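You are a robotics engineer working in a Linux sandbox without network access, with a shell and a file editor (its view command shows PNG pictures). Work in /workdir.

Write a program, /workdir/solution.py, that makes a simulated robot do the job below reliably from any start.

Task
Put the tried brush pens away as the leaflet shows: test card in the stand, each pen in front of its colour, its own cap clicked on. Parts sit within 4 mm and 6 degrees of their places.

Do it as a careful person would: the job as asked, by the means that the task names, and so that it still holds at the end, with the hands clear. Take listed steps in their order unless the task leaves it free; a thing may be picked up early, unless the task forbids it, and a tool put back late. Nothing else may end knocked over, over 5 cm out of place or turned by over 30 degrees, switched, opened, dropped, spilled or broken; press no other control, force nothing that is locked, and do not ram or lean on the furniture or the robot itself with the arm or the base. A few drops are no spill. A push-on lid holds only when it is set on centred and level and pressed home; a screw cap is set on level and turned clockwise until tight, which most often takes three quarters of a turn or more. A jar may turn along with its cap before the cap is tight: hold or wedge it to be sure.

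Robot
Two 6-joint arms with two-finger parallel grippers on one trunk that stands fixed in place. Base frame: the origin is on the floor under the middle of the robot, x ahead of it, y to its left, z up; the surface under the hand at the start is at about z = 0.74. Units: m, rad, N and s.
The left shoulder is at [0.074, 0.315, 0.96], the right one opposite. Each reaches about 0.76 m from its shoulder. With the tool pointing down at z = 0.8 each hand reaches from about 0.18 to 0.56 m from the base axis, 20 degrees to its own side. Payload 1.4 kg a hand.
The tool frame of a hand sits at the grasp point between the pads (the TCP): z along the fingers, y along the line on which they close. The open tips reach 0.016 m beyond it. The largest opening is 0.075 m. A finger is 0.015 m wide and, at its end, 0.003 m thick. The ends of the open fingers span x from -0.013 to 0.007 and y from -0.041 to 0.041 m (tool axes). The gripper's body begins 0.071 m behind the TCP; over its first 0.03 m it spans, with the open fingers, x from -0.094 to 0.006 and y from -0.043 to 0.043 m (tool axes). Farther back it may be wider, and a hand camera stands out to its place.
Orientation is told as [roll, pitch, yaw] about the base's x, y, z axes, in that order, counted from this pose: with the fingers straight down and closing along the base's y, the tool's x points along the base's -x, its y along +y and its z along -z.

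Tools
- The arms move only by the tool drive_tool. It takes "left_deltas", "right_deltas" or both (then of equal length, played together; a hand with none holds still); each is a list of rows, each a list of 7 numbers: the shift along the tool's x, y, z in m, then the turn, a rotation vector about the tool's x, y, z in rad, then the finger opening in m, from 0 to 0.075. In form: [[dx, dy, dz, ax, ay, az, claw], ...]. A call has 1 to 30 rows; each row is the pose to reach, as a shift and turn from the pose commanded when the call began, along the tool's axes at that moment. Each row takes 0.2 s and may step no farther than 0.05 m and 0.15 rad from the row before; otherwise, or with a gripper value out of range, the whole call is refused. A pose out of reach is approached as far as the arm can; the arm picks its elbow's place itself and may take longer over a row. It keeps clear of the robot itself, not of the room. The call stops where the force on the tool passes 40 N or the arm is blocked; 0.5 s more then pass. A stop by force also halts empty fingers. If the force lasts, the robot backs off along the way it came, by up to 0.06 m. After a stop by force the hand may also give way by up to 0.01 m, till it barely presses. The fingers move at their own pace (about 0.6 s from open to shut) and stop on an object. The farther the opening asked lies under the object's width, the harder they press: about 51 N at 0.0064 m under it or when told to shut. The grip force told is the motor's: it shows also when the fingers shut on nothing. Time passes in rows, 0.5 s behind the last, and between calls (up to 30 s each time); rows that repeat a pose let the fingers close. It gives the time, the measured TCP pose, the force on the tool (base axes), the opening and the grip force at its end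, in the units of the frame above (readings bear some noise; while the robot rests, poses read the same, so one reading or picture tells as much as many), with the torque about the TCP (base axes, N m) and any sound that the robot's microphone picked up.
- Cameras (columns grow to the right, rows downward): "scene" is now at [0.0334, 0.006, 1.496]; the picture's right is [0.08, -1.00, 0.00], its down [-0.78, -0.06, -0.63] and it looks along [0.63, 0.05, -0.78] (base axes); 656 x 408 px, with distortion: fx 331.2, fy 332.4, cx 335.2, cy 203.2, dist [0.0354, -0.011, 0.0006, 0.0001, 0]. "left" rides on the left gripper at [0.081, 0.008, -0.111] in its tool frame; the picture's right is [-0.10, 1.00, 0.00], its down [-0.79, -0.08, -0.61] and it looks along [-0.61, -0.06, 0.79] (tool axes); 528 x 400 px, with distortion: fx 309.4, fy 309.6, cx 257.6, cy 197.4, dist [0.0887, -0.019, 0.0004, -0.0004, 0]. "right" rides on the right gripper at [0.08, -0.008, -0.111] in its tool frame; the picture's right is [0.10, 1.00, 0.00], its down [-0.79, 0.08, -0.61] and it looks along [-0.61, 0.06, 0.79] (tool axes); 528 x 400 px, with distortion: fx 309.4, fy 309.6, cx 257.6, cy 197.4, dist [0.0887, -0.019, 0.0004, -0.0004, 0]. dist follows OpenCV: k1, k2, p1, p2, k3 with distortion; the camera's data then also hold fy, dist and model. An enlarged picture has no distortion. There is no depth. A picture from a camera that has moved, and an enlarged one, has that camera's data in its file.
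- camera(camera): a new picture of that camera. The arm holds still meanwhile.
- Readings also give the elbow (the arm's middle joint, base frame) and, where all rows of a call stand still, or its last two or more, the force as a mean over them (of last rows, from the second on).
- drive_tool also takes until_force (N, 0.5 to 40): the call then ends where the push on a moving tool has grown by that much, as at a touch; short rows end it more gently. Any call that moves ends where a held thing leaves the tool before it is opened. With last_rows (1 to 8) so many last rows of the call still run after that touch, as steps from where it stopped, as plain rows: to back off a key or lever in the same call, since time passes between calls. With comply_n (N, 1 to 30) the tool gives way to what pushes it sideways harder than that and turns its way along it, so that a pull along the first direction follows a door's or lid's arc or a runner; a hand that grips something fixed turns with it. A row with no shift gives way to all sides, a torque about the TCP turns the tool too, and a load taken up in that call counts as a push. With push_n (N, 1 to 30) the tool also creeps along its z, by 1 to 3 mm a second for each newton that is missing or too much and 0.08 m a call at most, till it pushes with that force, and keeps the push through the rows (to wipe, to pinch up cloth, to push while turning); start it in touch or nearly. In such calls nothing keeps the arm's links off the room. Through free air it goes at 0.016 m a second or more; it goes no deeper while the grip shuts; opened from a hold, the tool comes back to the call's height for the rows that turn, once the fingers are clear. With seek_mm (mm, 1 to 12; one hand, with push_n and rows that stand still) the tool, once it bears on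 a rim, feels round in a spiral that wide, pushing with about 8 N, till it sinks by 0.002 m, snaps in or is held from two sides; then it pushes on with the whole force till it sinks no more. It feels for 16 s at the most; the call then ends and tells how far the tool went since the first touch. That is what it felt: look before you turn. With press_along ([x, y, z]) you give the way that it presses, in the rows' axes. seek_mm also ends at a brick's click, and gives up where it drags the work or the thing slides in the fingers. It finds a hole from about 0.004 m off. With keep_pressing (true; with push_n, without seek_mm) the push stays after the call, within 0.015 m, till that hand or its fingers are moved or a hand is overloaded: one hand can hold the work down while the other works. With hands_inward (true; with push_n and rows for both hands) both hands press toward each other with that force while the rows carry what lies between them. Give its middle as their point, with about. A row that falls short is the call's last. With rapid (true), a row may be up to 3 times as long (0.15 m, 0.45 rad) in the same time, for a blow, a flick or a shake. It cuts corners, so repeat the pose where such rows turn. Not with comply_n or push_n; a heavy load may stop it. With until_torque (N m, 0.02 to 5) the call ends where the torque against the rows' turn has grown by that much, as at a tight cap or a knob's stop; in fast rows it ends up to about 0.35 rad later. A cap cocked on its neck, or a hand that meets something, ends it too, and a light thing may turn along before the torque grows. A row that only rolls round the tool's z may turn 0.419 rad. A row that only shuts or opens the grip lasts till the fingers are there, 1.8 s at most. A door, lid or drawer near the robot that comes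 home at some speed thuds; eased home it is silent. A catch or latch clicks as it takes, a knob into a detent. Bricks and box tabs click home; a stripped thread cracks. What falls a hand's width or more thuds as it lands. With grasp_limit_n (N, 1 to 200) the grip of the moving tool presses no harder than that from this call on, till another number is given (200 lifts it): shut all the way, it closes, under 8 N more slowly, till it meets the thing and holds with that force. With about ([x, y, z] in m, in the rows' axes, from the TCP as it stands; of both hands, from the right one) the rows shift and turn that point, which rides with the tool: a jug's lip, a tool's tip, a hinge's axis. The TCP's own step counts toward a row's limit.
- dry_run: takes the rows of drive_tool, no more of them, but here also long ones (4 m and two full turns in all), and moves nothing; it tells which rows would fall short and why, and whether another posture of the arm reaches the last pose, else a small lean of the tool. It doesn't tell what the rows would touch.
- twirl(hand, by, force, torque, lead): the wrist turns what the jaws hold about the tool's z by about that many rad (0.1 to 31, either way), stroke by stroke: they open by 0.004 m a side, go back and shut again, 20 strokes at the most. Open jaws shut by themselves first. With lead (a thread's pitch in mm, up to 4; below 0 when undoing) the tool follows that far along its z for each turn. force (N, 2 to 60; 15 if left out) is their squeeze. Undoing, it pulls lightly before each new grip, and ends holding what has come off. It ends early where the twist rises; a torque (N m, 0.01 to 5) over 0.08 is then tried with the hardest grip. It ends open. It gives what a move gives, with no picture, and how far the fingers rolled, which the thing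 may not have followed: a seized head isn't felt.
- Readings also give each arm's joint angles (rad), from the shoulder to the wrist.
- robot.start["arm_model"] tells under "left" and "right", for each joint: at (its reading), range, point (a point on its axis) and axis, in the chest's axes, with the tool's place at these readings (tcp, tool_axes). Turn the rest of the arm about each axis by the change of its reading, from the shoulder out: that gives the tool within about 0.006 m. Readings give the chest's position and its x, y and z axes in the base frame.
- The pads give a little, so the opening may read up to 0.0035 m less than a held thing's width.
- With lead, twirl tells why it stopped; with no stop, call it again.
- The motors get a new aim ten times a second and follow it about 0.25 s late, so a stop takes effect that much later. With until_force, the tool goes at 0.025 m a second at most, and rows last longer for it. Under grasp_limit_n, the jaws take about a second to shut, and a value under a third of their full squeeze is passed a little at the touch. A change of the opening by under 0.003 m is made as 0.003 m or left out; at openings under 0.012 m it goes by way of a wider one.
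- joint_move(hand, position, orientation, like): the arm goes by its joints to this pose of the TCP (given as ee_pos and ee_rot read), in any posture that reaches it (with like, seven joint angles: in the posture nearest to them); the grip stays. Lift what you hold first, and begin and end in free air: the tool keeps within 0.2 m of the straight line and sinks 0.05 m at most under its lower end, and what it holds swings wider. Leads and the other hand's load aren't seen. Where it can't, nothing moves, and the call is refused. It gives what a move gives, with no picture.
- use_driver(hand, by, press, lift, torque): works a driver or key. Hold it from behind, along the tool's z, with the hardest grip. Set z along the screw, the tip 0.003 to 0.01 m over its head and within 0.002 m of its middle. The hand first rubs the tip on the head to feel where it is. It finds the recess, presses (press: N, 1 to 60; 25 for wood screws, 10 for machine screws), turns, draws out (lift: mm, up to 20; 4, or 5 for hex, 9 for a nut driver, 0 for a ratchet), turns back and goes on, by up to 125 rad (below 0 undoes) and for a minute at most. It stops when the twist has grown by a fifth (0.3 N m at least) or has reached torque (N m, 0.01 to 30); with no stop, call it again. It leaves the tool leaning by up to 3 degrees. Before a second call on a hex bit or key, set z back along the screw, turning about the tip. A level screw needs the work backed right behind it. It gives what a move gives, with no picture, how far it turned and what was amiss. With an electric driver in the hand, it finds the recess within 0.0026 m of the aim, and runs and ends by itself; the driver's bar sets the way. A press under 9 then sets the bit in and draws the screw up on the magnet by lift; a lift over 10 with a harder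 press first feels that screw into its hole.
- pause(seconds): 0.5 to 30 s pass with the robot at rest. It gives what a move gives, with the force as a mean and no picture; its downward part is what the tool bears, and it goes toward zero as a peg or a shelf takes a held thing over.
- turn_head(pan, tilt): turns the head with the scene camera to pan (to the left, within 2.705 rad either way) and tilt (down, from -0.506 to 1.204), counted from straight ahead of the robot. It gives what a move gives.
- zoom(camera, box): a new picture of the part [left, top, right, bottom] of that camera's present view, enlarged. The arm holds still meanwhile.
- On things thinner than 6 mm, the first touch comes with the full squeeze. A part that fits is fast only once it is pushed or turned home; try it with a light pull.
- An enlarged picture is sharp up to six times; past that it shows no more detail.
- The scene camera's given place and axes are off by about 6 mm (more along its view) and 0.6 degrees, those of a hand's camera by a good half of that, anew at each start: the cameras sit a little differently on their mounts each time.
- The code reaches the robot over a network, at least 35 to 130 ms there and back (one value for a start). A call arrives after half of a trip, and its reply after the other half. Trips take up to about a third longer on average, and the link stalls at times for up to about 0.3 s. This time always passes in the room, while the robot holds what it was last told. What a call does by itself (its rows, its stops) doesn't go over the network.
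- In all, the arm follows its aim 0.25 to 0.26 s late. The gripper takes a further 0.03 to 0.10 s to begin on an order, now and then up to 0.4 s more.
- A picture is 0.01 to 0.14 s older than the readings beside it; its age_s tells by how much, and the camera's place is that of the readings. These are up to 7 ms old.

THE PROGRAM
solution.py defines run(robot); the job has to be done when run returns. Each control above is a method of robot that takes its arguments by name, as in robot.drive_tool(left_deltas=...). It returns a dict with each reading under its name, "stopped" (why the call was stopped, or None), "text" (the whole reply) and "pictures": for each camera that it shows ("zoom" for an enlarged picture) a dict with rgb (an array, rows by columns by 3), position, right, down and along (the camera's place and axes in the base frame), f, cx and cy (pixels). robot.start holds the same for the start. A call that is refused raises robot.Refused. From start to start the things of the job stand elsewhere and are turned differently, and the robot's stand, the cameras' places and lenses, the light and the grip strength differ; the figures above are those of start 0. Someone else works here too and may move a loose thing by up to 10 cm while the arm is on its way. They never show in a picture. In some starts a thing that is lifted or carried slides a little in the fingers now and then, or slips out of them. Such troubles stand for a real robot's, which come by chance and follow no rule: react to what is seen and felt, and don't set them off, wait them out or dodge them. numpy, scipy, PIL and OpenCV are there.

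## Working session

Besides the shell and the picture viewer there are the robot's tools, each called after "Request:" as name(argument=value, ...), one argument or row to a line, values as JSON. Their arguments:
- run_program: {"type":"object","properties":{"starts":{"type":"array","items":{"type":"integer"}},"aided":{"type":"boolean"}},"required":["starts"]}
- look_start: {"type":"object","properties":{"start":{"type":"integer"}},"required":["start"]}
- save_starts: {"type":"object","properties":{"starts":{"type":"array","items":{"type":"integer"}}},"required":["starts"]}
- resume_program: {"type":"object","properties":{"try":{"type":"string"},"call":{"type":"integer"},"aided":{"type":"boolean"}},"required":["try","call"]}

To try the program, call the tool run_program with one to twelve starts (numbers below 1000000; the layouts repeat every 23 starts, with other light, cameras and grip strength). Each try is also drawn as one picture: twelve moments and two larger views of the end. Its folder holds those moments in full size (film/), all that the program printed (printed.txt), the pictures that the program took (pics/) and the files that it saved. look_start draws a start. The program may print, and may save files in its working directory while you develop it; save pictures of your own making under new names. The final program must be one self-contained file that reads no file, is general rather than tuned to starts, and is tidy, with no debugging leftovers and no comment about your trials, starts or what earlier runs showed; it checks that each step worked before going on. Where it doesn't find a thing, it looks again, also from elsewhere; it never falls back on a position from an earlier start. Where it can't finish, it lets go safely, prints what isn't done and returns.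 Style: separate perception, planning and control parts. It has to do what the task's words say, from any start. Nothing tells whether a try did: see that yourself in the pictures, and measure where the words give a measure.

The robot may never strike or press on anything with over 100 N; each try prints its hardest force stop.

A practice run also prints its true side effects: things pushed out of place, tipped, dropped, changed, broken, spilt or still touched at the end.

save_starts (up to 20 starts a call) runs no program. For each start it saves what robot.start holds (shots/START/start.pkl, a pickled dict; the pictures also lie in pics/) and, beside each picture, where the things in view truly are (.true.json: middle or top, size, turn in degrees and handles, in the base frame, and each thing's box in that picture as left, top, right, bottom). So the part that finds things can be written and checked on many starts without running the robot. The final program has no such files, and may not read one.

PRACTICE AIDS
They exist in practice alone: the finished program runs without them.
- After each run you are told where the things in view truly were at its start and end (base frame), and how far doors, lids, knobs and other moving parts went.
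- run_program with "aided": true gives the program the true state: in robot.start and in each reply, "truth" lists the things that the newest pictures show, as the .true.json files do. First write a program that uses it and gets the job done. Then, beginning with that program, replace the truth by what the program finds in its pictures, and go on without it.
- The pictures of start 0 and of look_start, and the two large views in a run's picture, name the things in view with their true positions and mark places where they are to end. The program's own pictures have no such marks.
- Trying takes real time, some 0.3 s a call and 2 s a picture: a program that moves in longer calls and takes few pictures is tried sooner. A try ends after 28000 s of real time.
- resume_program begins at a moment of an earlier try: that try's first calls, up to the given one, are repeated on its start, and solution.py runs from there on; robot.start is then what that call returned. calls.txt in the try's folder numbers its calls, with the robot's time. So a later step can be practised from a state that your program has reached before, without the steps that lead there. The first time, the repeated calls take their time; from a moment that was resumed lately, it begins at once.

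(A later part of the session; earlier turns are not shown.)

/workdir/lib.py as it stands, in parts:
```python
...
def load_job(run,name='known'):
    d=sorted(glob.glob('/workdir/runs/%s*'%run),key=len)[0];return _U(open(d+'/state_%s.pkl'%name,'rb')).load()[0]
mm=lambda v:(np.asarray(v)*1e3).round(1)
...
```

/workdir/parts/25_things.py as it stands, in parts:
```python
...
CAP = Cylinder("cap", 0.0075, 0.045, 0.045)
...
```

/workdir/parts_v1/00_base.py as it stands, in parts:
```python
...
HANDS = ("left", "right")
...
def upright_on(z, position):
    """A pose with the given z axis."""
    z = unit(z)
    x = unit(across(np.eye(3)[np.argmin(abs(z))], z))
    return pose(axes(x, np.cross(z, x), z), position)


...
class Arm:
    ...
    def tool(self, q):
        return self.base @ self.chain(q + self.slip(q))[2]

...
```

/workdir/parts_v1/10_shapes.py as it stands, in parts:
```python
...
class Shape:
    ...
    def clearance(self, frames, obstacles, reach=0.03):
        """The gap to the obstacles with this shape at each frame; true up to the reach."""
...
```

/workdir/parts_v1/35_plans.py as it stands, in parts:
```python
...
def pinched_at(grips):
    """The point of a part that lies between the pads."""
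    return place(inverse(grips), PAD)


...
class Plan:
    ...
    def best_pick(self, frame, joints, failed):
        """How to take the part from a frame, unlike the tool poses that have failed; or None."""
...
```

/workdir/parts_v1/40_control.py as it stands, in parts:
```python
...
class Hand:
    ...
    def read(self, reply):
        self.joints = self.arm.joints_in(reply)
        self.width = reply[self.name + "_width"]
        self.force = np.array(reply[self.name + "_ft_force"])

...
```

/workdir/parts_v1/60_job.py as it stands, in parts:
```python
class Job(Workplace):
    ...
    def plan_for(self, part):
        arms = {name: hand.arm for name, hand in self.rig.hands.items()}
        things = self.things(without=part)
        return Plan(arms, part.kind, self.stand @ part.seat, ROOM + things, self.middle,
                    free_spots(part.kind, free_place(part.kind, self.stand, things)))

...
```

```bash
cd /workdir; cat runs/032_start999331/printed.txt; ls runs/032_start999331/pics | grep png | tail -22 | tr '\n' ' '; tail -5 runs/032_start999331/calls.txt; cat parts/35_plans.py
```

```text
Not done: the purple cap is not in its place (no way to take the purple cap).
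750_zoom.png 751_zoom.png 752_zoom.png 753_zoom.png 754_zoom.png 755_zoom.png 756_zoom.png 757_zoom.png 758_zoom.png 759_zoom.png 760_zoom.png 761_zoom.png 762_zoom.png 763_zoom.png 764_zoom.png 765_zoom.png 766_zoom.png 767_zoom.png 768_zoom.png 769_zoom.png 770_zoom.png 771_zoom.png 710 1238.6 s zoom
711 1239.3 s zoom
712 1239.7 s zoom
713 1239.8 s zoom
714 1240.0 s zoom


# ---- grips, and the cheapest way from where a part is to where it belongs
#
# A grip is the pose of a part in the tool frame. Each kind of part has a handling, which
# knows its grips and how to take it, pass it on and mount it.

PAD = np.array([-0.002, 0.0, FINGER_REACH - 0.011])
WRIST = np.array([Arm.FLANGE[2], 0.0, -Arm.FLANGE[0]])
WIDE_OPEN = 0.075
STANDOFF, LIFT = 0.055, 0.045
HAND_OVER_COST, PUT_DOWN_COST = 1.0, 1.5

Pick = collections.namedtuple("Pick", "cost hand grip entry tool exit opening")


def pinched_at(grips):
    """The point of a part that lies between the pads."""
    return place(inverse(grips), PAD)


def shortfall(margin, least, enough):
    """0 for a margin that is enough, rising to 1 at the least, and infinite under that."""
    return np.where(margin < least, np.inf, np.clip((enough - margin) / (enough - least), 0, 1) ** 2)


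def work_cost(arm, tools, openings, obstacles, rise, back=0.6 * STANDOFF, squeeze=0.0):
    """How ill each tool pose suits for working, with a way up and a way back from it.

    The openings are those of the open and the shut fingers, which may overlap the obstacles
    by the squeeze.
    """
    flat = tools.reshape(-1, 4, 4)
    q, room = arm.solve(flat)
    cost = shortfall(room, 0.03, 0.2)
    body = gripper_body(openings[0])

    def room_at(poses):
        return 0.5 * shortfall(arm.solve(poses)[1], 0.0, 0.1)

    def finger_cost(i):
        way = [(openings[0], backed(flat[i], away)) for away in (0.0, 0.012, 0.028)]
        way += [(np.mean(openings), flat[i]), (openings[1], flat[i]), (openings[1], shifted(flat[i], 0.015 * UP))]
        gaps = np.min([fingers(opening).clearance(poses, obstacles, 0.004) for opening, poses in way], axis=0)
        return shortfall(gaps, -squeeze, 0.004) + 1000 * np.maximum(-gaps, 0)

    for test in (lambda i: room_at(backed(flat[i], back)) + room_at(shifted(flat[i], rise * UP)),
                 lambda i: shortfall(body.clearance(flat[i], obstacles, 0.014), 0.003, 0.014),
                 lambda i: shortfall(link_clearance(arm, q[i], obstacles), 0.005, 0.02),
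                 finger_cost,
                 lambda i: shortfall(body.clearance(backed(flat[i], STANDOFF), obstacles, 0.01), 0.002, 0.01)):
        live = np.flatnonzero(np.isfinite(cost))
        if len(live):
            cost[live] += test(live)
    return cost.reshape(tools.shape[:-2])


def meeting_room(arm, tools, back=STANDOFF):
    """The room that an arm's joints have at tool poses and a way back from them."""
    return np.minimum(arm.solve(tools)[1], arm.solve(backed(tools, back))[1])


class Handling:
    """The grips that a kind of part allows; the spins are the turns that leave it the same."""

    def __init__(self, kind, grips, spins):
        self.kind, self.spins = kind, spins
        self.grips = grips[kind.shape.clearance(grips, gripper_body(0.03)) > 0.006]
        self.loose, self.wide = kind.width + 0.010, kind.width + 0.020

    def tools(self, frame, grips):
        """The tool pose for each grip and spin, with the part at a frame."""
        return frame @ self.spins @ inverse(grips)[..., None, :, :]

    def partner_costs(self, grip, others):
        """For each of the other grips and each spin, how ill it goes with a grip."""
        takers = self.tools(grip, others)
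        cost = shortfall(-takers[..., 2, 2], -0.6, -0.2)
        for shape, least, enough in ((fingers(self.wide), 0.002, 0.008), (gripper(self.wide), 0.002, 0.012)):
            live = np.isfinite(cost)
            if live.any():
                cost[live] += 0.5 * shortfall(shape.clearance(takers[live], shape, enough), least, enough)
        return cost

    def passes(self):
        """The cost of a hand-over from each grip to each other."""
        costs = np.full((len(self.grips),) * 2, np.inf)
        pads = pinched_at(self.grips)
        for i, grip in enumerate(self.grips):
            later = np.flatnonzero((np.arange(len(pads)) > i) & (norm(pads - pads[i]) > 0.018))
            costs[i, later] = HAND_OVER_COST + self.partner_costs(grip, self.grips[later]).min(1, initial=np.inf)
        return np.minimum(costs, costs.T)


class CylinderHandling(Handling):
    """Pens and caps are held across their axis; `entry` is how far they go down into place."""

    def __init__(self, kind, stations, entry):
        angles = np.radians(np.arange(-165, 181, 15))
        grips = pose(about(1, angles), PAD)[:, None] @ pose(position=-np.outer(stations, UP))
        super().__init__(kind, grips.reshape(-1, 4, 4), pose(about(2, angles)))
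        self.entry = entry

    def squared(self, grip):
        """A grip as it is once the pads have squared the part."""
        pinched = pinched_at(grip) * UP
        turn = turn_between(grip[:3, 2], unit(grip[:3, 2] * [1, 0, 1]))
        return pose(turn @ grip[:3, :3], place(grip, pinched) * [1, 0, 1]) @ pose(position=-pinched)

    def nearest_tool(self, frame, grip, tool):
        """Of the tool poses that hold the part at a frame with a grip, the one most like a pose."""
        options = frame @ pose(about(2, np.linspace(-math.pi, math.pi, 1440))) @ inverse(grip)
        return options[np.argmax((options[:, :3, :3] * tool[:3, :3]).sum((1, 2)))]

    def meeting_tools(self, giver, grip, middle, random, count=6000):
        """Poses for the giver's tool in a hand-over."""
        tools = pointing(np.zeros(3), giver.side * random.uniform(-2.2, 0.4, count),
                         random.uniform(-0.4, 1.7, count), random.uniform(-2.0, 2.0, count))
        return shifted(tools, middle + random.uniform(-1, 1, (count, 3)) * [0.05, 0.08, 0.05])

    def meeting_costs(self, giver, taker, grips, middle):
        """How hard it is for the arms to meet, for some grips of one and all grips of the other."""
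        return np.zeros((len(grips), len(self.grips)))

    def mounts(self, arm, goal, grips, obstacles):
        """For each grip, tool poses with the part in its place and their costs."""
        tools = self.tools(goal, grips)
        cost = work_cost(arm, tools, (self.loose, self.kind.width), obstacles, self.entry + 0.012)
        q = arm.solve(tools)[0]
        for poses, least, enough in ((tools, 0.2, 0.55), (shifted(tools, (self.entry + 0.012) * UP), 0.05, 0.65)):
            cost += 1.5 * shortfall(arm.solve(poses)[0][..., 2] - Arm.STRAIGHT_ELBOW, least, enough)
        if self.kind is CAP:
            lever = norm(place(arm.base, arm.chain(q)[1][..., 3, :])[..., :2] - goal[:2, 3])
            cost += 0.4 * shortfall(pinched_at(grips)[..., 2:], 0.0, 0.03) + 1.5 * shortfall(-lever, -0.19, -0.11)
        return tools, cost

    def stays(self, arm, frame, grips, obstacles, opening=None, back=0.0, squeeze=0.0):
        """For each grip, tool poses on the part as it rests at a frame and their costs."""
        tools = backed(self.tools(frame, grips), back)
        cost = shortfall(-abs(tools[..., 2, 1]), -0.45, 0.0)
        level = np.isfinite(cost)
        cost[level] += work_cost(arm, tools[level], (opening or self.wide, self.kind.width), obstacles, LIFT,
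                                 squeeze=squeeze)
        return tools, cost

    def ways_to_take(self, frame):
        """Ways of taking the part from a frame, plainest first: each an extra cost and a function
        of arm, grips and obstacles that gives costs, the opening, and the tool's poses as it comes
        in, as it shuts and before it lifts."""
        def way(spare, back, arm, grips, obstacles):
            tools, cost = self.stays(arm, levelled(frame), grips, obstacles, self.kind.width + spare, back, 0.003)
            return cost, self.kind.width + spare, tools, tools, tools

        return [(extra, functools.partial(way, spare, back))
                for spare, back, extra in ((0.018, 0.0, 0.0), (0.018, 0.003, 0.2), (0.011, 0.0, 0.3),
                                           (0.018, 0.005, 0.4), (0.011, 0.005, 0.7), (0.007, 0.005, 1.2))]


def card_in_slot(side, lean, depth, tilt=0.0, inset=0.0):
    """The card's pose in the stand's frame, told by its lower corner on one side.

    It leans toward the robot, and is tilted so that its other corner is the higher.
    """
    corner = np.array([0.0, side * CARD_LENGTH / 2, 0.0])
    return (pose(about(1, -lean), [SLOT_X, 0, 0])
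            @ pose(about(0, -side * tilt), corner - [0, side * inset, depth]) @ pose(position=-corner))


def depth_at(lean):
    """How deep the card can go into the slot when it leans."""
    return min(SLOT_DEPTH - 0.002, 0.0012 / max(abs(lean), 1e-3))


class CardHandling(Handling):
    """The card is held by its faces, near an edge."""

    LEANS = np.radians([0, 3, 6, 9, 12, 15, 18, 21, 24])
    TILT, INSET = math.radians(1.5), 0.002
    # The turning points of the lower corner's search across the slot, from just over it.
    SWEEPS = np.array([[4, 0, -3.5], [-10, 0, -5], [9, 0, -6], [-11, 0, -7.5], [0, 0, -8]]) / 1000

    def __init__(self):
        spots = [(0.0, 0.112, range(-30, 31, 15)), (0.0, 0.012, range(150, 211, 30))]
        for side in (-1, 1):
            spots += [(side * y, z, -side * np.array(angles)) for y, z, angles in (
                (0.115, 0.115, [*range(-15, 61, 15), *range(65, 96, 5)]), (0.113, 0.085, range(45, 121, 15)),
                (0.113, 0.05, range(60, 121, 30)), (0.113, 0.012, range(105, 166, 30)),
                (0.092, 0.115, range(70, 91, 5)), (0.07, 0.112, range(-30, 46, 15)))]
        tools = []
        for y, z, angles in spots:
            for angle, flip in itertools.product(np.radians(list(angles)), (-1, 1)):
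                along, closing = np.array([0, math.sin(angle), -math.cos(angle)]), np.array([flip, 0, 0])
                tools.append(pose(axes(np.cross(closing, along), closing, along), [0, y, z]) @ pose(position=-PAD))
        super().__init__(CARD, inverse(np.array(tools)), np.eye(4)[None])

    def squared(self, grip):
        pinched = pinched_at(grip) * [0, 1, 1]
        turn = turn_between(grip[:3, 0], np.array([0, np.sign(grip[1, 0]), 0]))
        return pose(turn @ grip[:3, :3], place(grip, pinched) * [1, 0, 1]) @ pose(position=-pinched)

    def nearest_tool(self, frame, grip, tool):
        return frame @ inverse(grip)

    @staticmethod
    def meeting_frames(count=10000):
        """Poses of the card between the arms in which the head sees its face."""
        random = np.random.default_rng(0)
        facing = pose(about(1, 0.7) @ rotation(random.uniform(-1, 1, (count, 3)) * [0, 0.9, 0.9])
                      @ about(0, random.uniform(-math.pi, math.pi, count)),
                      random.uniform([0.42, -0.12, 0.98], [0.58, 0.12, 1.12], (count, 3)))
        return facing @ pose(position=-CARD.middle)

    def meeting_tools(self, giver, grip, middle, random):
        return self.meeting_frames() @ inverse(grip)

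    def meeting_costs(self, giver, taker, grips, middle):
        frames = self.meeting_frames()

        def inward(arm, grip):
            """How far the wrist is toward the other arm's side; 1 where it is out of reach."""
            tools = frames @ inverse(grip)
            q, spare = arm.inverse_kinematics(inverse(arm.base) @ tools)
            wrists = place(tools, WRIST)
            easy = ((spare > 0.025) & (np.minimum(q - Arm.LOW, Arm.HIGH - q).min(1) > 0.2)
                    & (wrists[:, [0, 2]] > [0.29, 0.88]).all(1))
            return np.where(easy, -arm.side * wrists[:, 1], 1.0)

        takers = np.array([inward(taker, grip) for grip in self.grips])
        return shortfall(np.array([(inward(giver, grip) + takers < -0.12).sum(1) for grip in grips]), 5, 40)

    def mounts(self, arm, goal, grips, obstacles):
        stand = goal @ inverse(card_in_slot(1, 0.0, SLOT_DEPTH))
        frames = np.array([card_in_slot(1, lean, depth_at(lean)) for lean in self.LEANS])
        tools = stand @ frames @ inverse(grips)[..., None, :, :]
        cost = work_cost(arm, tools, (self.loose, CARD.width), obstacles, 0.03, 0.0) + (self.LEANS / 0.18) ** 2
        spot = pinched_at(grips)[..., None, :]
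        for side in (-1, 1):
            frames = np.array([card_in_slot(side, lean, -0.012, self.TILT, self.INSET) for lean in self.LEANS])
            room = arm.solve(stand @ frames @ inverse(grips)[..., None, :, :])[1]
            cost += np.where(side * spot[..., 1] >= 0, shortfall(room, 0.03, 0.2), 0.0)
        return tools, cost + 0.6 * shortfall(abs(spot[..., 1]), 0.0, 0.11)

    def follow_through(self, arm, upright, grip, lean):
        """The tool pose at which the nearer of the open fingers has raised a leaning card upright."""
        aligned = upright @ inverse(grip)
        near = -np.sign(dot(aligned[:3, 1], upright[:3, 0]))
        touch = place(aligned, [PAD[0], near * CARD.width / 2, FINGER_REACH])
        yaws, leans = (v.ravel() for v in np.meshgrid(np.radians(np.arange(-30, 31, 2)), np.linspace(0, lean, 3)))
        turns = upright[:3, :3] @ about(2, yaws) @ about(1, -leans) @ upright[:3, :3].T
        tools = pose(turns @ aligned[:3, :3], touch) @ pose(position=[-PAD[0], -near * self.wide / 2, -FINGER_REACH])
        room = arm.solve(tools)[1]
        return tools[np.argmin(abs(yaws) + 0.5 * leans + 5 * np.maximum(0.12 - room, 0))]

    def ways_to_take(self, frame):
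        """Where the card is too far, the shutting fingers swing its near end round, rest and all.

        After a wide swing they haul the rest a little nearer, which lets them turn it part way back.
        """
        def way(swing, arm, grips, obstacles):
            excess = np.clip(abs(swing) - 0.4, 0.0, 0.12)
            hauled = shifted(frame, -0.28 * excess * frame[:3, 0]) @ pose(about(2, swing - np.sign(swing) * excess))
            tools, exits = self.tools(frame @ pose(about(2, swing)), grips), self.tools(hauled, grips)
            opening = WIDE_OPEN if swing else 0.035
            cost = np.maximum(work_cost(arm, tools, (opening, CARD.width), obstacles, 0.0, 0.0),
                              work_cost(arm, exits, (CARD.width, CARD.width), obstacles, 0.03, 0.0))
            spots = place(frame, pinched_at(grips))[:, None]
            aside = np.clip(dot(spots - tools[..., :3, 3], tools[..., :3, 1]), -0.022, 0.022)
            yaws = np.sign(swing) * np.linspace(0.0, 0.4, 6 if swing else 1)
            entries = (pose(about(2, yaws) @ tools[..., :3, :3], spots)
                       @ pose(position=-PAD - aside[..., None] * [0, 1, 0] - 0.004 * min(abs(swing) / 0.4, 1) * UP))
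            cost = cost + abs(yaws) + 0.5 * work_cost(arm, entries, (opening, opening), obstacles, 0.0)
            cost += np.where(swing and abs(pinched_at(grips)[:, 1:2]) < 0.1, np.inf, 0.0)
            return cost, opening, *np.broadcast_arrays(entries, tools, exits)

        swings = np.outer([6, 11, 15, 19, 22, 25, 27, 29, 31, 33], [-1, 1]).ravel() if in_rest(frame) else []
        return [((swing / 0.27) ** 2 + 0.2 * (swing != 0), functools.partial(way, swing))
                for swing in np.radians([0, *swings])]


HANDLINGS = {PEN: CylinderHandling(PEN, (0.012, 0.03, 0.045, 0.064, 0.082), HOLE_DEPTH),
             CAP: CylinderHandling(CAP, (0.004, 0.01, 0.016, 0.0225, 0.029, 0.035, 0.041), PEN.length - PEN.body),
             CARD: CardHandling()}


def levelled(frame):
    """A lying cylinder's frame, spun so that its y axis is level."""
    z = frame[:3, 2]
    if abs(z[2]) > 0.8:
        return frame
    x = unit(across(UP, z))
    return pose(axes(x, np.cross(z, x), z), frame[:3, 3])


def free_place(kind, stand, things):
    """A point on the table between the arms with room for a part."""
    places = np.array([[max(stand[0, 3] - ahead, 0.3), y, TABLE_Z] for ahead in (0.26, 0.2, 0.14)
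                       for y in np.arange(-0.18, 0.19, 0.045)])
    room = things.distance(places + 0.003 * UP) - np.ptp(kind.corners, axis=0).max() / 2
    return places[np.argmin(20 * np.maximum(0.06 - room, 0) + 3 * norm(places[:, :2] - [0.33, 0.0]))]


def free_spots(kind, point):
    """Poses in which a pen or cap may be put down at a point, to be taken anew."""
    if kind is CARD:
        return []
    spots = [levelled(upright_on(axis, point + kind.radius * UP - axis * kind.length / 2))
             for axis in about(2, np.arange(8) * math.pi / 4)[:, 0]]
    return spots + [pose(position=point)] * (kind is CAP)


def way_down(arm, kind, grip, point, obstacles, random, count=3000):
    """A tool pose that holds a part on the table at a point, as flat as the grip allows."""
    tools = pointing(np.zeros(3), *random.uniform([-2.5, 0.0, -2.0], [2.5, 1.8, 2.0], (count, 3)).T)
    corners = place(tools @ grip, kind.corners)
    middles, lowest = corners.mean(1), corners[..., 2].min(1)
    tools = shifted(tools, point - np.c_[middles[:, :2], lowest])
    cost = 100 * (middles[:, 2] - lowest) + work_cost(arm, tools, (HANDLINGS[kind].wide, kind.width), obstacles, LIFT)
    if not np.isfinite(cost.min()):
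        raise Setback("nowhere to put it down")
    return tools[cost.argmin()]


class Plan:
    """What it costs to bring a part to its goal from each grip of each hand.

    The hands meet about the middle; the spots are poses in which the part may be put down,
    to be taken anew.
    """

    def __init__(self, arms, kind, goal, obstacles, middle, spots):
        self.arms, self.goal, self.obstacles, self.middle, self.spots = arms, goal, obstacles, middle, spots
        self.handling = handling = HANDLINGS[kind]
        grips = handling.grips
        self.values = {name: handling.mounts(arms[name], goal, grips, obstacles)[1].min(1) for name in HANDS}
        stays = {name: np.reshape([handling.stays(arms[name], spot, grips, obstacles)[1].min(1) for spot in spots],
                                  (len(spots), len(grips))) for name in HANDS}
        passes = handling.passes + handling.meeting_costs(arms["left"], arms["right"], grips, middle)
        passes = {"left": passes, "right": passes.T}
        for _ in range(4):
            self.spot_values = PUT_DOWN_COST + np.min(
                [(stays[name] + self.values[name]).min(1) for name in HANDS], axis=0)
            self.values = {name: np.min([self.values[name], (passes[name] + self.values[other]).min(1),
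                                         (stays[name].T + self.spot_values).min(1, initial=np.inf)], axis=0)
                           for name, other in (HANDS, HANDS[::-1])}

    def best_pick(self, frame, joints, failed):
        """How to take the part from a frame, unlike the tool poses that have failed; or None."""
        best = Pick(np.inf, *[None] * 6)
        for (extra, way), name in itertools.product(self.handling.ways_to_take(frame), HANDS):
            useful = np.flatnonzero(self.values[name] + extra < best.cost)
            if len(useful):
                arm, grips = self.arms[name], self.handling.grips[useful]
                cost, opening, entries, tools, exits = way(arm, grips, self.obstacles)
                cost += (extra + self.values[name][useful, None]
                         + 0.5 * joint_distance(arm.solve(tools)[0], joints[name]))
                for tool in failed:
                    cost += 3 * shortfall(travel_between(tool, tools), 0.0, 0.05)
                i = np.unravel_index(cost.argmin(), cost.shape)
                if cost[i] < best.cost:
                    best = Pick(cost[i], name, grips[i[0]], entries[i], tools[i], exits[i], opening)
        return best if best.hand else None

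    def next_steps(self, name, grip):
        """What a hand with a grip may do next, cheapest first: cost, step and its pose.

        The pose is the tool's for "mount" and "put down", and the other hand's grip
        for "hand over".
        """
        handling, arm, other = self.handling, self.arms[name], HANDS[name == "left"]
        tools, cost = handling.mounts(arm, self.goal, grip, self.obstacles)
        steps = [(cost.min(), "mount", tools[cost.argmin()])]
        for spot, value in zip(self.spots, self.spot_values):
            tools, cost = handling.stays(arm, spot, grip, self.obstacles)
            steps.append((cost.min() + value, "put down", tools[cost.argmin()]))
        costs = (HAND_OVER_COST + self.values[other]
                 + handling.meeting_costs(arm, self.arms[other], grip[None], self.middle)[0])
        useful = np.flatnonzero(costs < steps[0][0])
        costs = costs[useful] + handling.partner_costs(grip, handling.grips[useful]).min(1, initial=np.inf)
        steps += [(cost, "hand over", handling.grips[i]) for i, cost in zip(useful, costs)]
        return sorted((step for step in steps if np.isfinite(step[0])), key=lambda step: step[0])


def find_meeting(giver, taker, handling, grip, new_grip, middle, obstacles, random):
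    """Joints for both arms at which a part may pass from a grip to a new one; or None."""
    fits = handling.partner_costs(grip, new_grip[None])[0]
    spins = np.flatnonzero(fits < fits.min() + 0.3)
    if not len(spins):
        return None
    first = handling.meeting_tools(giver, grip, middle, random)
    spins = random.choice(spins, len(first))
    second = first @ handling.tools(grip, new_grip)[spins]
    cost = (fits[spins] + norm((first + second)[:, :3, 3] / 2 - middle)
            + shortfall(meeting_room(giver, first), 0.1, 0.45) + shortfall(meeting_room(taker, second), 0.1, 0.45))
    shape, best = gripper(handling.wide), (np.inf, None)
    for i in np.argsort(cost)[:min(60, np.isfinite(cost).sum())]:
        joints = giver.solve(first[i])[0], taker.solve(second[i])[0]
        total = cost[i] + shortfall(handling.kind.shape.clearance(first[i] @ grip, obstacles), 0.015, 0.03)
        for arm, q, partner, partner_q in ((giver, joints[0], taker, joints[1]), (taker, joints[1], giver, joints[0])):
            way = arm.solve(backed(arm.tool(q), np.array([[0.0], [0.015], [0.03], [STANDOFF]])))[0]
            opposite = arm_shape(partner, partner_q, handling.wide)
            total += (shortfall(clearance(arm, way, shape, obstacles).min(), 0.015, 0.03)
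                      + shortfall(link_clearance(arm, way, opposite).min(), 0.02, 0.06)
                      + shortfall(shape.clearance(arm.tool(way[1:]), opposite).min(), 0.002, 0.008))
        if total < best[0]:
            best = (total, joints)
    return best[1]
```

View /workdir/runs/032_start999331/film.png

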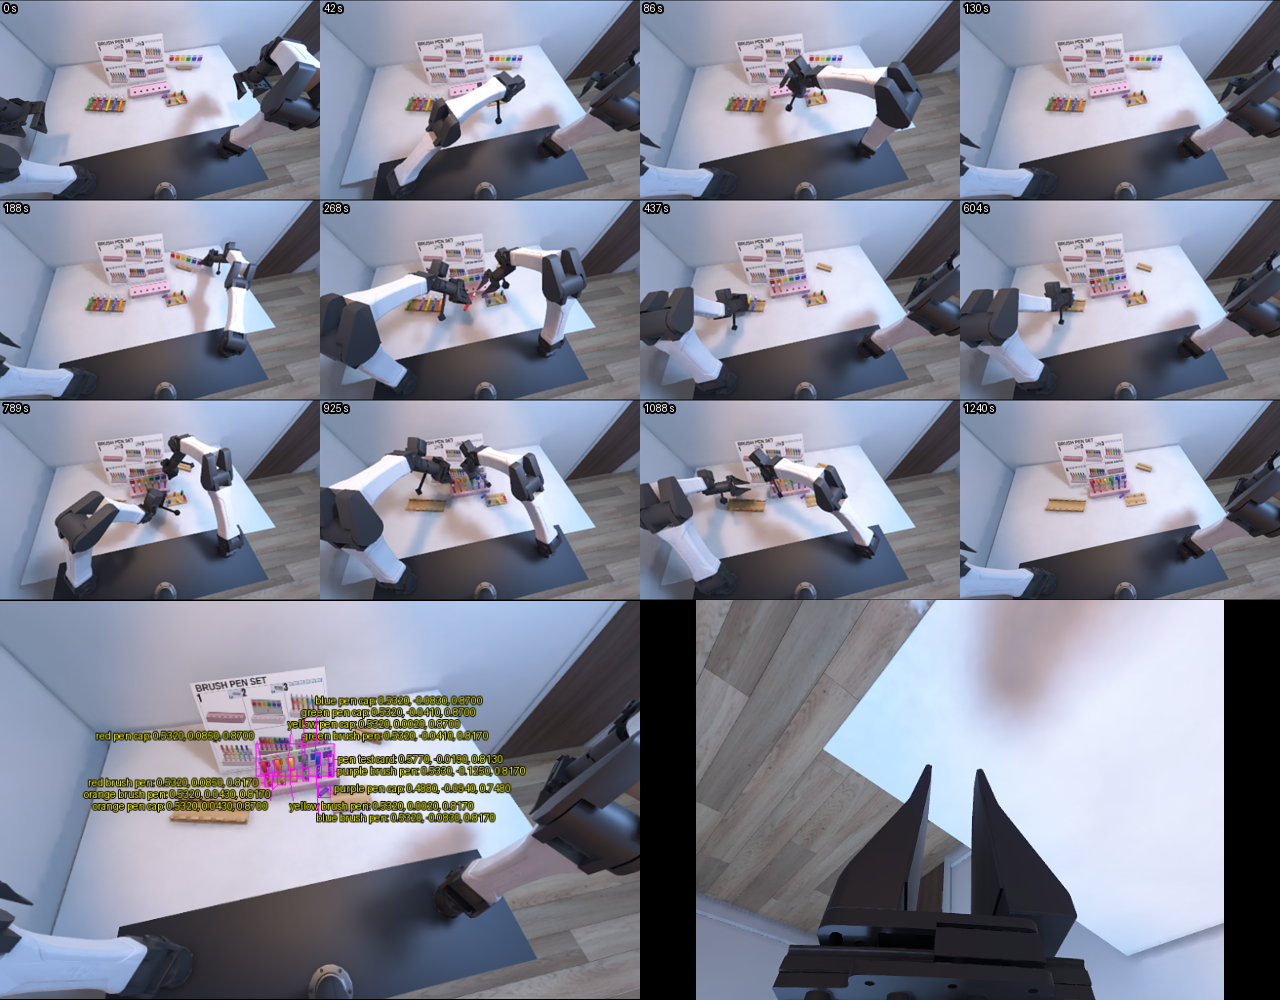

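```bash
cd /workdir && cat lib.py | head -70; cat runs/032_start999331/pics/760_zoom.json | head -c 700; echo; cat e12.py; cat src/dev.py | head -80
```

```text
import glob,pickle,sys,json,time
for _f in sorted(glob.glob('/workdir/parts/*.py')): exec(compile(open(_f).read(),_f,'exec'))
np.set_printoptions(precision=4,suppress=True,linewidth=170)
from PIL import Image
def load_log(run):
    d=sorted(glob.glob('/workdir/runs/%s*'%run),key=len)[0];L=pickle.load(open(d+'/log.pkl','rb'));L['dir']=d;return L
def view_of(L,e):
    F=sorted(glob.glob(L['dir']+'/pics/*_zoom.png'),key=lambda f:int(f.split('/')[-1].split('_')[0]));f=F[[x['n'] for x in L['views']].index(e['n'])-len(L['views'])]
    v=View(dict(e['pic'],rgb=np.array(Image.open(f).convert('RGB'))),e['frame'],e['white'],Shape(*e['screen']),e['camera']);v.n=e['n'];return v
def show(views,marks=None,out='/tmp/m.png',cols=3,scale=0.8):
    ims=[]
    for k,v in enumerate(views):
        im=np.ascontiguousarray((v.rgb*235).clip(0,255).astype('u1'))
        if marks:
            for P,c in marks(k,v):
                for p in v.project(np.reshape(P,(-1,3))):
                    if abs(p).max()<5000: cv2.circle(im,tuple((p*8).round().astype(int)),9,c,-1,cv2.LINE_AA,3)
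        cv2.putText(im,str(getattr(v,'n',k)),(3,16),0,0.55,(255,0,255),1);ims.append(cv2.resize(im,None,fx=scale,fy=scale,interpolation=cv2.INTER_AREA))
    h=max(i.shape[0] for i in ims);w=max(i.shape[1] for i in ims);M=np.zeros((h*((len(ims)+cols-1)//cols),w*min(cols,len(ims)),3),'u1')
    for k,i in enumerate(ims): M[k//cols*h:k//cols*h+i.shape[0],k%cols*w:k%cols*w+i.shape[1]]=i
    cv2.imwrite(out,M[...,::-1])
import os
if os.path.exists('/tmp/m.png'): os.remove('/tmp/m.png')
class _U(pickle.Unpickler):
    def persistent_load(self,k): return globals()[k]
def load_job(run,name='known'):
    d=sorted(glob.glob('/workdir/runs/%s*'%run),key=len)[0];return _U(open(d+'/state_%s.pkl'%name,'rb')).load()[0]
mm=lambda v:(np.asarray(v)*1e3).round(1)
NOTE=[]
def note(*a): NOTE.append(' '.join(map(str,a)))
def desc(*a): return ''
def off(*a): return ''
{"position": [0.0241, -0.0138, 1.4864], "right": [-0.1931, -0.9812, 0.0], "down": [-0.8361, 0.1646, -0.5233], "along": [0.5135, -0.1011, -0.8521], "f": 1547.8, "cx": 347.1, "cy": 254.5, "age_s": 0.098}
_run = run
def run(robot):
    LOG['card'] = 1
    try: _run(robot)
    except Exception: print(traceback.format_exc()[-400:]); note(traceback.format_exc()[-900:])
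    finally: dump()


# ---- development only
import faulthandler, pickle, time, traceback, os
faulthandler.dump_traceback_later(WATCH, exit=True)
np.set_printoptions(precision=4, suppress=True, linewidth=170)
LOG = dict(views=[], calls=[], n=0)
_call, _look = Rig.call, Rig.look
def call(self, control, **kw):
    LOG['n'] += 1
    t = time.time(); r = _call(self, control, **kw)
    LOG['calls'].append(dict(q={h.name: h.joints for h in self.hands.values()}, n=LOG['n'], control=control, kw=kw, real=time.time() - t, tag=LOG.get('tag'), r={k: v for k, v in r.items() if k != 'pictures'}))
    for x in r.get('truth') or []: LOG.setdefault('truth', {})[x['name']] = x
    if 'pictures' in r and 'zoom' in r['pictures']: LOG['pic'] = {k: v for k, v in r['pictures']['zoom'].items() if k != 'rgb'}
    return r
def look(self, camera, points, margin=0.01, screen=Shape()):
    v = _look(self, camera, points, margin, screen)
    LOG['views'].append(dict(n=LOG['n'], camera=camera, pic=LOG['pic'], frame=v.frame, white=self.whites[camera], screen=(v.screen.solids, v.screen.balls), tag=LOG.get('tag'),
                             joints={h.name: h.joints for h in self.hands.values()}, widths={h.name: h.width for h in self.hands.values()},
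                             errors={h.name: h.arm.errors for h in self.hands.values()}, truth=self.reply.get('truth'), loads={h.name: (h.load.name, h.grip) for h in self.hands.values() if h.load}))
    v.n = LOG['n']
    return v
Rig.call, Rig.look = call, look
def dump(): pickle.dump(LOG, open('log.pkl', 'wb'))
class _P(pickle.Pickler):
    def persistent_id(self, o):
        if isinstance(o, type) and globals().get(o.__name__) is o and o.__module__ == __name__: return o.__name__
        for k in ('PEN', 'CAP', 'CARD'):
            if o is globals().get(k, self): return k
class _U(pickle.Unpickler):
    def persistent_load(self, k): return globals()[k]
def save_state(job, name):
    robot = job.rig.robot; job.rig.robot = None
    with open('state_%s.pkl' % name, 'wb') as f: _P(f).dump((job, LOG['n']))
    job.rig.robot = robot
    note('state', name)
def load_state(robot, path):
    job, LOG['n'] = _U(open(path, 'rb')).load(); job.rig.robot = robot
    return job

def true_of(part): return LOG.get('truth', {}).get({'pen': '%s brush pen', 'cap': '%s pen cap', 'card': 'pen test card%.0s'}[part.kind.name] % part.colour)
def off(job, part, frame):
    x = true_of(part); st = LOG.get('truth', {}).get('pink pen stand')
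    if not x or not st: return ''
    W = pose(np.eye(3), np.array(st['centre']) + [-0.0178, 0, 0.02]) @ inverse(job.stand)
    mid = CARD.middle if part.kind is CARD else np.array([0, 0, part.kind.length / 2])
    return 'err%s tilt %.1f/%s' % (((place(W @ frame, mid) - x['centre']) * 1e3).round().astype(int), np.degrees(np.arccos(min(1, (W @ frame)[2, 2]))), x['tilt'])
def desc(H, part=None):
    p = pinched_at(H); t = inverse(H)
    if part.kind is CARD: return 'y%.0f z%.0f a%.1f f%+.0f' % (p[1] * 1e3, p[2] * 1e3, np.degrees(np.arctan2(t[1, 2], -t[2, 2])), t[0, 1])
    return 'phi%.0f s%.0f' % (np.degrees(np.arctan2(H[0, 2], H[2, 2])), place(inverse(H), PAD)[2] * 1e3)
NOTES = open('notes.txt', 'w')
def note(*a):
    t = [c['r']['time'] for c in LOG['calls'][-5:] if 'time' in c['r']]
    print('#%d %.0fs' % (LOG['n'], t[-1] if t else 0), *a, file=NOTES, flush=True)
def mm(v): return (np.asarray(v) * 1e3).round(1)

_send = Hand.send
def send(self, rows, **o):
    r = _send(self, rows, **o); LOG.setdefault('sends', []).append(dict(n=LOG['n'], hand=self.name, rows=np.array(rows), q=self.joints, goal=self.goal, o=o, known=self.command_known)); return r
Hand.send = send
```

```bash
cd /workdir && cat > a.py <<'EOF'
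import glob, cv2, numpy as np, json
P=np.array([0.482,-0.105,0.752]); tiles=[]
F=sorted(glob.glob('runs/032_start999331/pics/*_zoom.png'),key=lambda f:int(f.split('/')[-1].split('_')[0]))
for f in F:
    c=json.load(open(f[:-4]+'.json'))
    if c['position'][2]<1.4: continue
    d=P-c['position']; z=d@c['along']; u=c['cx']+c['f']*(d@c['right'])/z; v=c['cy']+c['f']*(d@c['down'])/z; r=0.055*c['f']/z
    im=cv2.imread(f)
    if u-r*.5<0 or v-r*.5<0 or u+r*.5>im.shape[1] or v+r*.5>im.shape[0]: continue
    s=80/r; t=cv2.warpAffine(im,np.array([[s,0,80-s*u],[0,s,80-s*v]]),(160,160),flags=cv2.INTER_AREA)
    cv2.putText(t,f.split('/')[-1][:3],(2,14),0,0.5,(0,0,255),1); tiles.append(t)
print(len(tiles))
tiles=[tiles[i] for i in np.unique(np.linspace(0,len(tiles)-1,32).round().astype(int))]
tiles+=[tiles[0]*0]*(-len(tiles)%8)
cv2.imwrite('/tmp/m.png',np.vstack([np.hstack(tiles[i:i+8]) for i in range(0,len(tiles),8)]))
EOF
python3 a.py
```

```text
87
```

View /tmp/m.png

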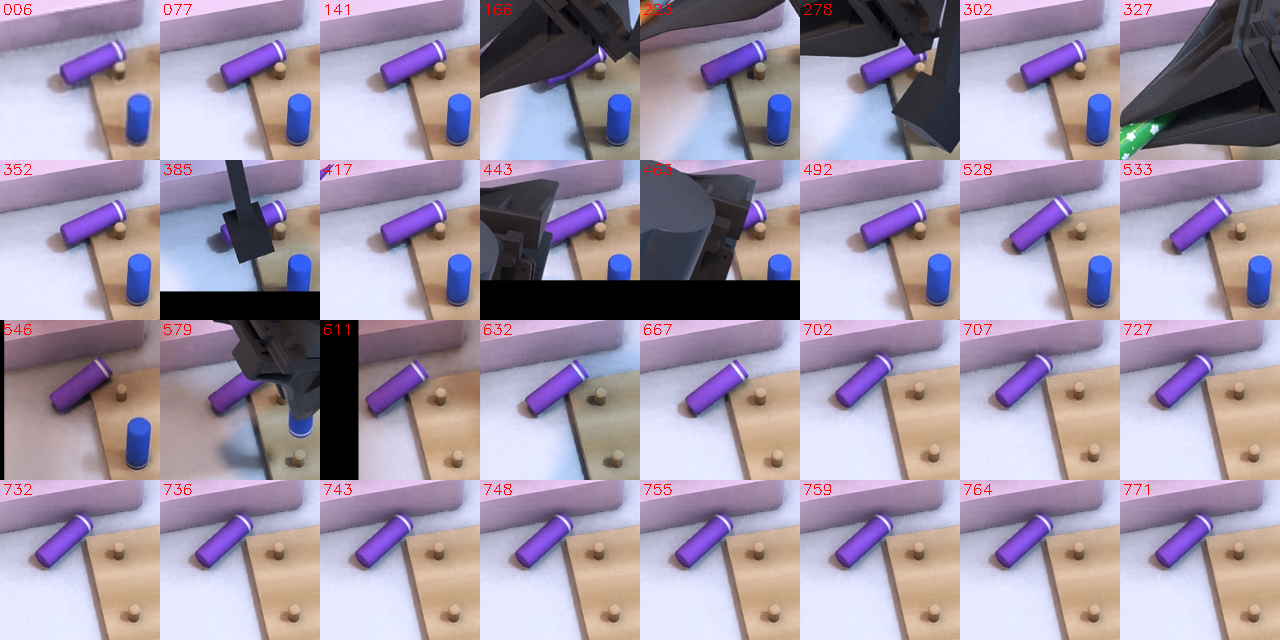

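```bash
cd /workdir && for d in runs/02[6-9]_*; do s=${d##*start}; [ $((s%23)) = 4 ] && echo $d $(ls $d | grep state_ | sort -t_ -k2 -n | tail -3); done; grep -n "def gripper\b\|def gripper(" -A14 parts/10_shapes.py; grep -n "def fingers" -B3 -A22 parts/10_shapes.py; grep -n "class Board" -A32 parts/25_things.py; grep -n "^PEG_BOARD\|^PEN_REST\|^PEN \|^CAP \|^PEN,\|^BOARD_Z" -A2 parts/*.py
```

```text
runs/028_start464 state_506.pkl state_573.pkl state_615.pkl
141:def gripper(opening):
142-    return fingers(opening) + gripper_body(opening)
143-
144-
145-# Upper arm, forearm, wrist and its motor: the link, the ends in its frame, and the radius.
146-LIMBS = ((1, [0, 0, -0.03], [0, 0, 0.3], 0.052), (2, [-0.02, 0, 0.05], [0.275, 0, 0.06], 0.042),
147-         (3, [-0.02, 0, 0], [0.11, 0, 0], 0.046), (3, [0.074, 0, 0], [0.074, 0, 0.098], 0.039))
148-LIMB_SHAPES = [(link, rod(start, end, radius)) for link, start, end, radius in LIMBS]
149-LIMB_BALLS = [(2, chain_of_balls([0.02, 0, 0.05], [0.245, 0, 0.06], 0.042, 0.04)),
150-              (3, chain_of_balls([0, 0, 0], [0.074, 0, 0], 0.046, 0.08)),
151-              (3, chain_of_balls([0.074, 0, 0.035], [0.074, 0, 0.065], 0.041, 0.04))]
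152-
153-
154-def link_frames(arm, q):
155-    matrices, points, _ = arm.chain(q + arm.slip(q))
105-
106-
107-@functools.lru_cache(maxsize=None)
108:def fingers_of(millimetres):
109-    tip = np.array([[x, y, FINGER_REACH] for y in (0.0, 0.003) for x in (0.008, -0.012)])
110-    root = np.array([[x, y, -0.055] for y in (0.0, 0.030) for x in (0.014, -0.094)])
111-    solids, points = [], []
112-    for side in (1.0, -1.0):
113-        near, far = ((corners + [0, millimetres / 2000, 0]) * [1, side, 1] for corners in (tip, root))
114-        solids.append(hull(np.vstack([near, far])))
115-        for share in (0.0, 0.1, 0.22, 0.4, 0.7):
116-            a, b, c, d = near + share * (far - near)
117-            points += [a, b, c, d, (c + d) / 2]
118-    return Shape(solids, np.c_[points, np.zeros(len(points))])
119-
120-
121:def fingers(opening):
122-    """The two fingers in the tool frame."""
123-    return fingers_of(round(opening * 1000))
124-
125-
126-@functools.lru_cache(maxsize=None)
127-def gripper_body_of(half_width):
128-    return (block([-0.094, -half_width, -0.092], [0.014, half_width, -0.055], 0.06)
129-            + block([0.074, -0.024, -0.138], [0.106, 0.024, -0.106], 0.05)
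130-            + Shape(hull(box_corners([-0.014, -0.014, -0.134], [0.074, 0.014, -0.118])),
131-                    chain_of_balls([0.0, 0, -0.126], [0.07, 0, -0.126], 0.012, 0.025))
132-            + Shape(rod([-0.044, 0, -0.092], [-0.044, 0, -0.17], 0.036).solids,
133-                    chain_of_balls([-0.044, 0, -0.11], [-0.044, 0, -0.17], 0.036, 0.03)))
134-
135-
136-def gripper_body(opening):
137-    """Body, camera and motor in the tool frame."""
138-    return gripper_body_of(round(max(0.05, opening / 2 + 0.034), 3))
139-
140-
141-def gripper(opening):
142-    return fingers(opening) + gripper_body(opening)
143-
410:class Board:
411-    """A wooden board of a known size, with fittings on it."""
412-
413-    def __init__(self, half_x, half_y, z, fittings):
414-        self.corners = box_corners([-half_x, -half_y, TABLE_Z], [half_x, half_y, z])
415-        self.shape = sum(fittings, block(self.corners[0], self.corners[-1], 0.01))
416-        inner = np.vstack([rectangle(half_x - 0.004, half_y - 0.004, z), rectangle(half_x / 2, half_y / 2, z)[::2]])
417-        self.pattern = weighted(inner, rectangle(half_x + 0.005, half_y + 0.005, z - 0.003))
418-
419-    def find(self, view, near, reach):
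420-        """Its frame within reach of a point, and its likeness."""
421-        image = np.maximum(view.tint("wood"), 0.5 * view.tint("any"))
422-        return match_upright(view, image, *self.pattern, [*near[:2] - reach, -1.6], [*near[:2] + reach, 1.6], 0.012)
423-
424-
425-PEN_REST = Board(0.045, 0.125, 0.745, [block([x - 0.006, -0.125, TABLE_Z], [x + 0.006, 0.125, 0.759], 0.008)
426-                                       for x in (-0.033, 0.033)])
427-PEG_BOARD = Board(0.045, 0.07, BOARD_Z, [rod([x, y, TABLE_Z], [x, y, 0.76], 0.0045)
428-                                         for x in (-0.025, 0.025) for y in (-0.05, 0.0, 0.05)])
429-CARD_REST = block([-0.027, -0.06, -0.006], [0.023, 0.06, 0.016])
430-
431-
432-def in_rest(card_frame):
433-    return card_frame[2, 3] < CARD_REST_Z + 0.003
434-
435-
436-def find_card(view, low, high, height=CARD_REST_Z):
437-    """The rough frame of the card standing at a height, and its likeness."""
438-    raised = pose(position=height * UP)
439-    points, weights = weighted(place(raised, CARD.inner), place(raised, CARD.outer))
440-    frame, score = match_upright(view, view.tint("any"), points, weights, [*low, -1.1], [*high, 1.1], 0.008)
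441-    return frame @ raised, score
442-
parts/25_things.py:125:PEN = Cylinder("pen", 0.007, 0.0955, 0.132)
parts/25_things.py:126:CAP = Cylinder("cap", 0.0075, 0.045, 0.045)
parts/25_things.py-127-CARD = Card()
parts/25_things.py-128-SEATED_PEN = Cylinder("pen", PEN.radius, PEN.body - HOLE_DEPTH, PEN.length - HOLE_DEPTH)
--
parts/25_things.py:371:BOARD_Z, CARD_REST_Z = 0.748, 0.746
parts/25_things.py-372-
parts/25_things.py-373-
--
parts/25_things.py:425:PEN_REST = Board(0.045, 0.125, 0.745, [block([x - 0.006, -0.125, TABLE_Z], [x + 0.006, 0.125, 0.759], 0.008)
parts/25_things.py-426-                                       for x in (-0.033, 0.033)])
parts/25_things.py:427:PEG_BOARD = Board(0.045, 0.07, BOARD_Z, [rod([x, y, TABLE_Z], [x, y, 0.76], 0.0045)
parts/25_things.py-428-                                         for x in (-0.025, 0.025) for y in (-0.05, 0.0, 0.05)])
parts/25_things.py-429-CARD_REST = block([-0.027, -0.06, -0.006], [0.023, 0.06, 0.016])
```

```bash
cd /workdir && cat > t39.py <<'EOF'
from lib import *
job=load_job('028_start464','615')
cap=job.caps[5]
for p in job.parts:
    if p is not cap: p.placed=True; p.frame=job.stand@p.seat
cap.placed=False
print(job.stand[:3,3], job.boards)
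S=job.stand[:3,3]-np.array([0.532,-0.02,0.78])
t=time.time(); plan=job.plan_for(cap); print('plan',time.time()-t)
J={n:job.rig.hands[n].joints for n in HANDS}
def lying(x,y,yaw,z=0.7475):
    axis=np.array([math.cos(yaw),math.sin(yaw),0]); return upright_on(axis,np.array([x,y,z])+S*[1,1,0]-axis*0.0225)
if __name__=='__main__':
  for yaw in (115,125,135,145):
    for dx in (0,0.003,0.006):
        f=lying(0.488+dx,-0.094,np.radians(yaw)); t=time.time()
        w=plan.best_pick(f,J,[])
        print(yaw,dx,'gap %.1f'%(1e3*CAP.shape.clearance(f,job.furniture['stand'])), w and ('%.2f'%w.cost,w.hand,mm(w.opening),mm(pinched_at(w.grip)[2]),'dip %.0f'%np.degrees(np.arcsin(-w.tool[2,2]))),'%.1fs'%(time.time()-t))
EOF
OMP_NUM_THREADS=1 python3 t39.py
```

```text
[ 0.5319 -0.0152  0.78  ] {'pen rest': array([0.494 , 0.2963, 0.74  ]), 'peg board': array([ 0.448, -0.17 ,  0.74 ])}
plan 1.5219700336456299
115 0 gap 3.0 ('5.78', 'right', np.float64(33.0), np.float64(41.0), 'dip 60') 0.4s
115 0.003 gap -0.0 None 0.3s
115 0.006 gap -3.0 None 0.3s
125 0 gap 0.2 ('4.59', 'right', np.float64(33.0), np.float64(29.0), 'dip 60') 0.3s
125 0.003 gap -2.8 ('4.75', 'right', np.float64(33.0), np.float64(41.0), 'dip 60') 0.3s
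125 0.006 gap -5.8 ('4.86', 'right', np.float64(33.0), np.float64(41.0), 'dip 60') 0.3s
135 0 gap -2.0 ('4.44', 'right', np.float64(33.0), np.float64(41.0), 'dip 60') 0.3s
135 0.003 gap -5.0 ('4.54', 'right', np.float64(33.0), np.float64(41.0), 'dip 60') 0.3s
135 0.006 gap -7.5 ('4.64', 'right', np.float64(33.0), np.float64(41.0), 'dip 60') 0.3s
145 0 gap -3.5 ('4.36', 'right', np.float64(33.0), np.float64(41.0), 'dip 60') 0.3s
145 0.003 gap -6.5 ('4.36', 'right', np.float64(33.0), np.float64(41.0), 'dip 60') 0.3s
145 0.006 gap -8.2 ('4.44', 'right', np.float64(33.0), np.float64(41.0), 'dip 60') 0.3s
```

```bash
cd /workdir && cat > t40.py <<'EOF'
exec(open('t39.py').read().split("if __name__")[0])
def table(plan,y,gaps=(0.0,0.004,0.008,0.014,0.022),yaws=(90,105,120,135,150,180,210,240,255,270,300,330,0,30,60)):
  print('y',y,'rows gap',gaps); print('    ',' '.join('%4d'%a for a in yaws))
  for g in gaps:
    row=[]
    for yaw in yaws:
        a=np.radians(yaw); x=0.532-0.0251-g-0.0225*abs(math.cos(a))-0.0075*abs(math.sin(a))
        w=plan.best_pick(lying(x,y,a),J,[]); row.append('%4.1f'%w.cost if w else '   -')
    print('%4.0f'%(g*1e3),' '.join(row),flush=True)
if __name__=='__main__':
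  table(plan,-0.02); table(plan,-0.085,gaps=(0.0,0.004,0.008))
EOF
OMP_NUM_THREADS=1 python3 t40.py; sed -n '/^class Hand/,/^class Rig/p' parts/40_control.py | grep -n "def \|\"\"\"" ; grep -n "def holds" -A8 parts/40_control.py;  grep -n "def set_opening" -A10 parts/40_control.py; grep -n "def pointing" -A8 parts/*.py
```

```text
[ 0.5319 -0.0152  0.78  ] {'pen rest': array([0.494 , 0.2963, 0.74  ]), 'peg board': array([ 0.448, -0.17 ,  0.74 ])}
plan 1.5326244831085205
y -0.02 rows gap (0.0, 0.004, 0.008, 0.014, 0.022)
       90  105  120  135  150  180  210  240  255  270  300  330    0   30   60
   0    -    -  7.3  4.4  4.3  5.3  5.7  8.5    -    -  7.1  6.1  5.8  5.8  6.6
   4    -  7.8  6.7  4.4  4.3  5.1  5.6  7.9  8.3    -  6.6  6.0  5.6  5.7  6.1
   8    -  7.1  6.5  4.4  4.3  5.0  5.5  7.7  7.9    -  6.4  6.0  5.5  5.6  5.9
  14  7.0  6.4  3.2  4.4  4.3  5.0  5.4  7.5  7.5  8.9  4.6  6.0  5.5  5.5  5.7
  22  6.1  6.3  2.6  4.4  2.9  4.0  4.2  5.3  7.5  7.9  3.9  4.2  4.8  3.7  5.6
y -0.085 rows gap (0.0, 0.004, 0.008)
       90  105  120  135  150  180  210  240  255  270  300  330    0   30   60
   0    -    -  4.6  4.4  4.5  5.5    -    -    -    -  6.4  6.2  6.0    -    -
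   4    -    -  4.5  3.1  4.4  5.0    -    -    -    -  6.2  6.1  5.6    -    -
   8    -  7.7  4.5  3.0  4.4  5.3    -    -    -    -  6.1  6.0  5.9    -    -
2:    """One arm with its gripper: what it reads, what it was told and where it should be."""
4:    def __init__(self, rig, name):
14:    def read(self, reply):
20:    def tool(self):
24:    def dead_band(self):
25:        """How far each joint stops short of its command, as lately seen."""
28:    def send(self, rows, **options):
29:        """Command rows of joints; tells why the robot stopped, or None."""
52:    def anchor(self):
53:        """Make the command known again, by a joint move on the spot."""
61:    def follow(self, legs, speed, rest=4, **options):
62:        """Go along legs of joint waypoints, leading each joint by its dead band."""
78:    def line(self, q, tool):
79:        """Joint waypoints of the straight way from some joints to a tool pose."""
87:    def glide(self, tools, speed=0.06, rest=4):
88:        """Go straight from where the tool should be to a pose, or to several in turn."""
94:    def miss(self, point=(0.0, 0.0, 0.0)):
95:        """The shift of a point of the tool that is left to the goal."""
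98:    def settle(self, point=(0.0, 0.0, 0.0), tolerance=0.0015):
99:        """Shake off friction with a fading tremor, if a point of the tool is not at its goal."""
105:    def sway(self, point, shifts, speed=0.03):
106:        """Lead a point of the tool through some shifts from its goal, mostly by the soft wrist."""
113:    def push(self, point, force, rows=3):
114:        """Raise the push of a point of the tool, which is at its goal, to a force."""
119:    def set_opening(self, opening, **options):
123:    def holds(self, kind):
150:    def holds(self, kind):
151-        return self.opening == 0 and max(kind.width - 0.005, 0.0008) < self.width < kind.width + 0.003
152-
153-
154-class Rig:
155-    """The robot's two hands and three cameras."""
156-
157-    def __init__(self, robot):
158-        self.robot = robot
146:    def set_opening(self, opening, **options):
147-        self.opening = opening
148-        return self.send(np.array([self.command] * 2), **options)
149-
150-    def holds(self, kind):
151-        return self.opening == 0 and max(kind.width - 0.005, 0.0008) < self.width < kind.width + 0.003
152-
153-
154-class Rig:
155-    """The robot's two hands and three cameras."""
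156-
parts/00_base.py:153:def pointing(position, yaw, pitch, roll=0.0):
parts/00_base.py-154-    """A tool pose from its heading, its dip below the level and its roll."""
parts/00_base.py-155-    return pose(about(2, yaw) @ about(1, pitch) @ about(0, roll) @ TOOL_AHEAD, position)
parts/00_base.py-156-
parts/00_base.py-157-
parts/00_base.py-158-def reported_pose(reply, hand):
parts/00_base.py-159-    matrix = Rotation.from_euler("xyz", reply[hand + "_ee_rot"]).as_matrix()
parts/00_base.py-160-    return pose(matrix @ TOOL_DOWN, reply[hand + "_ee_pos"])
parts/00_base.py-161-
```

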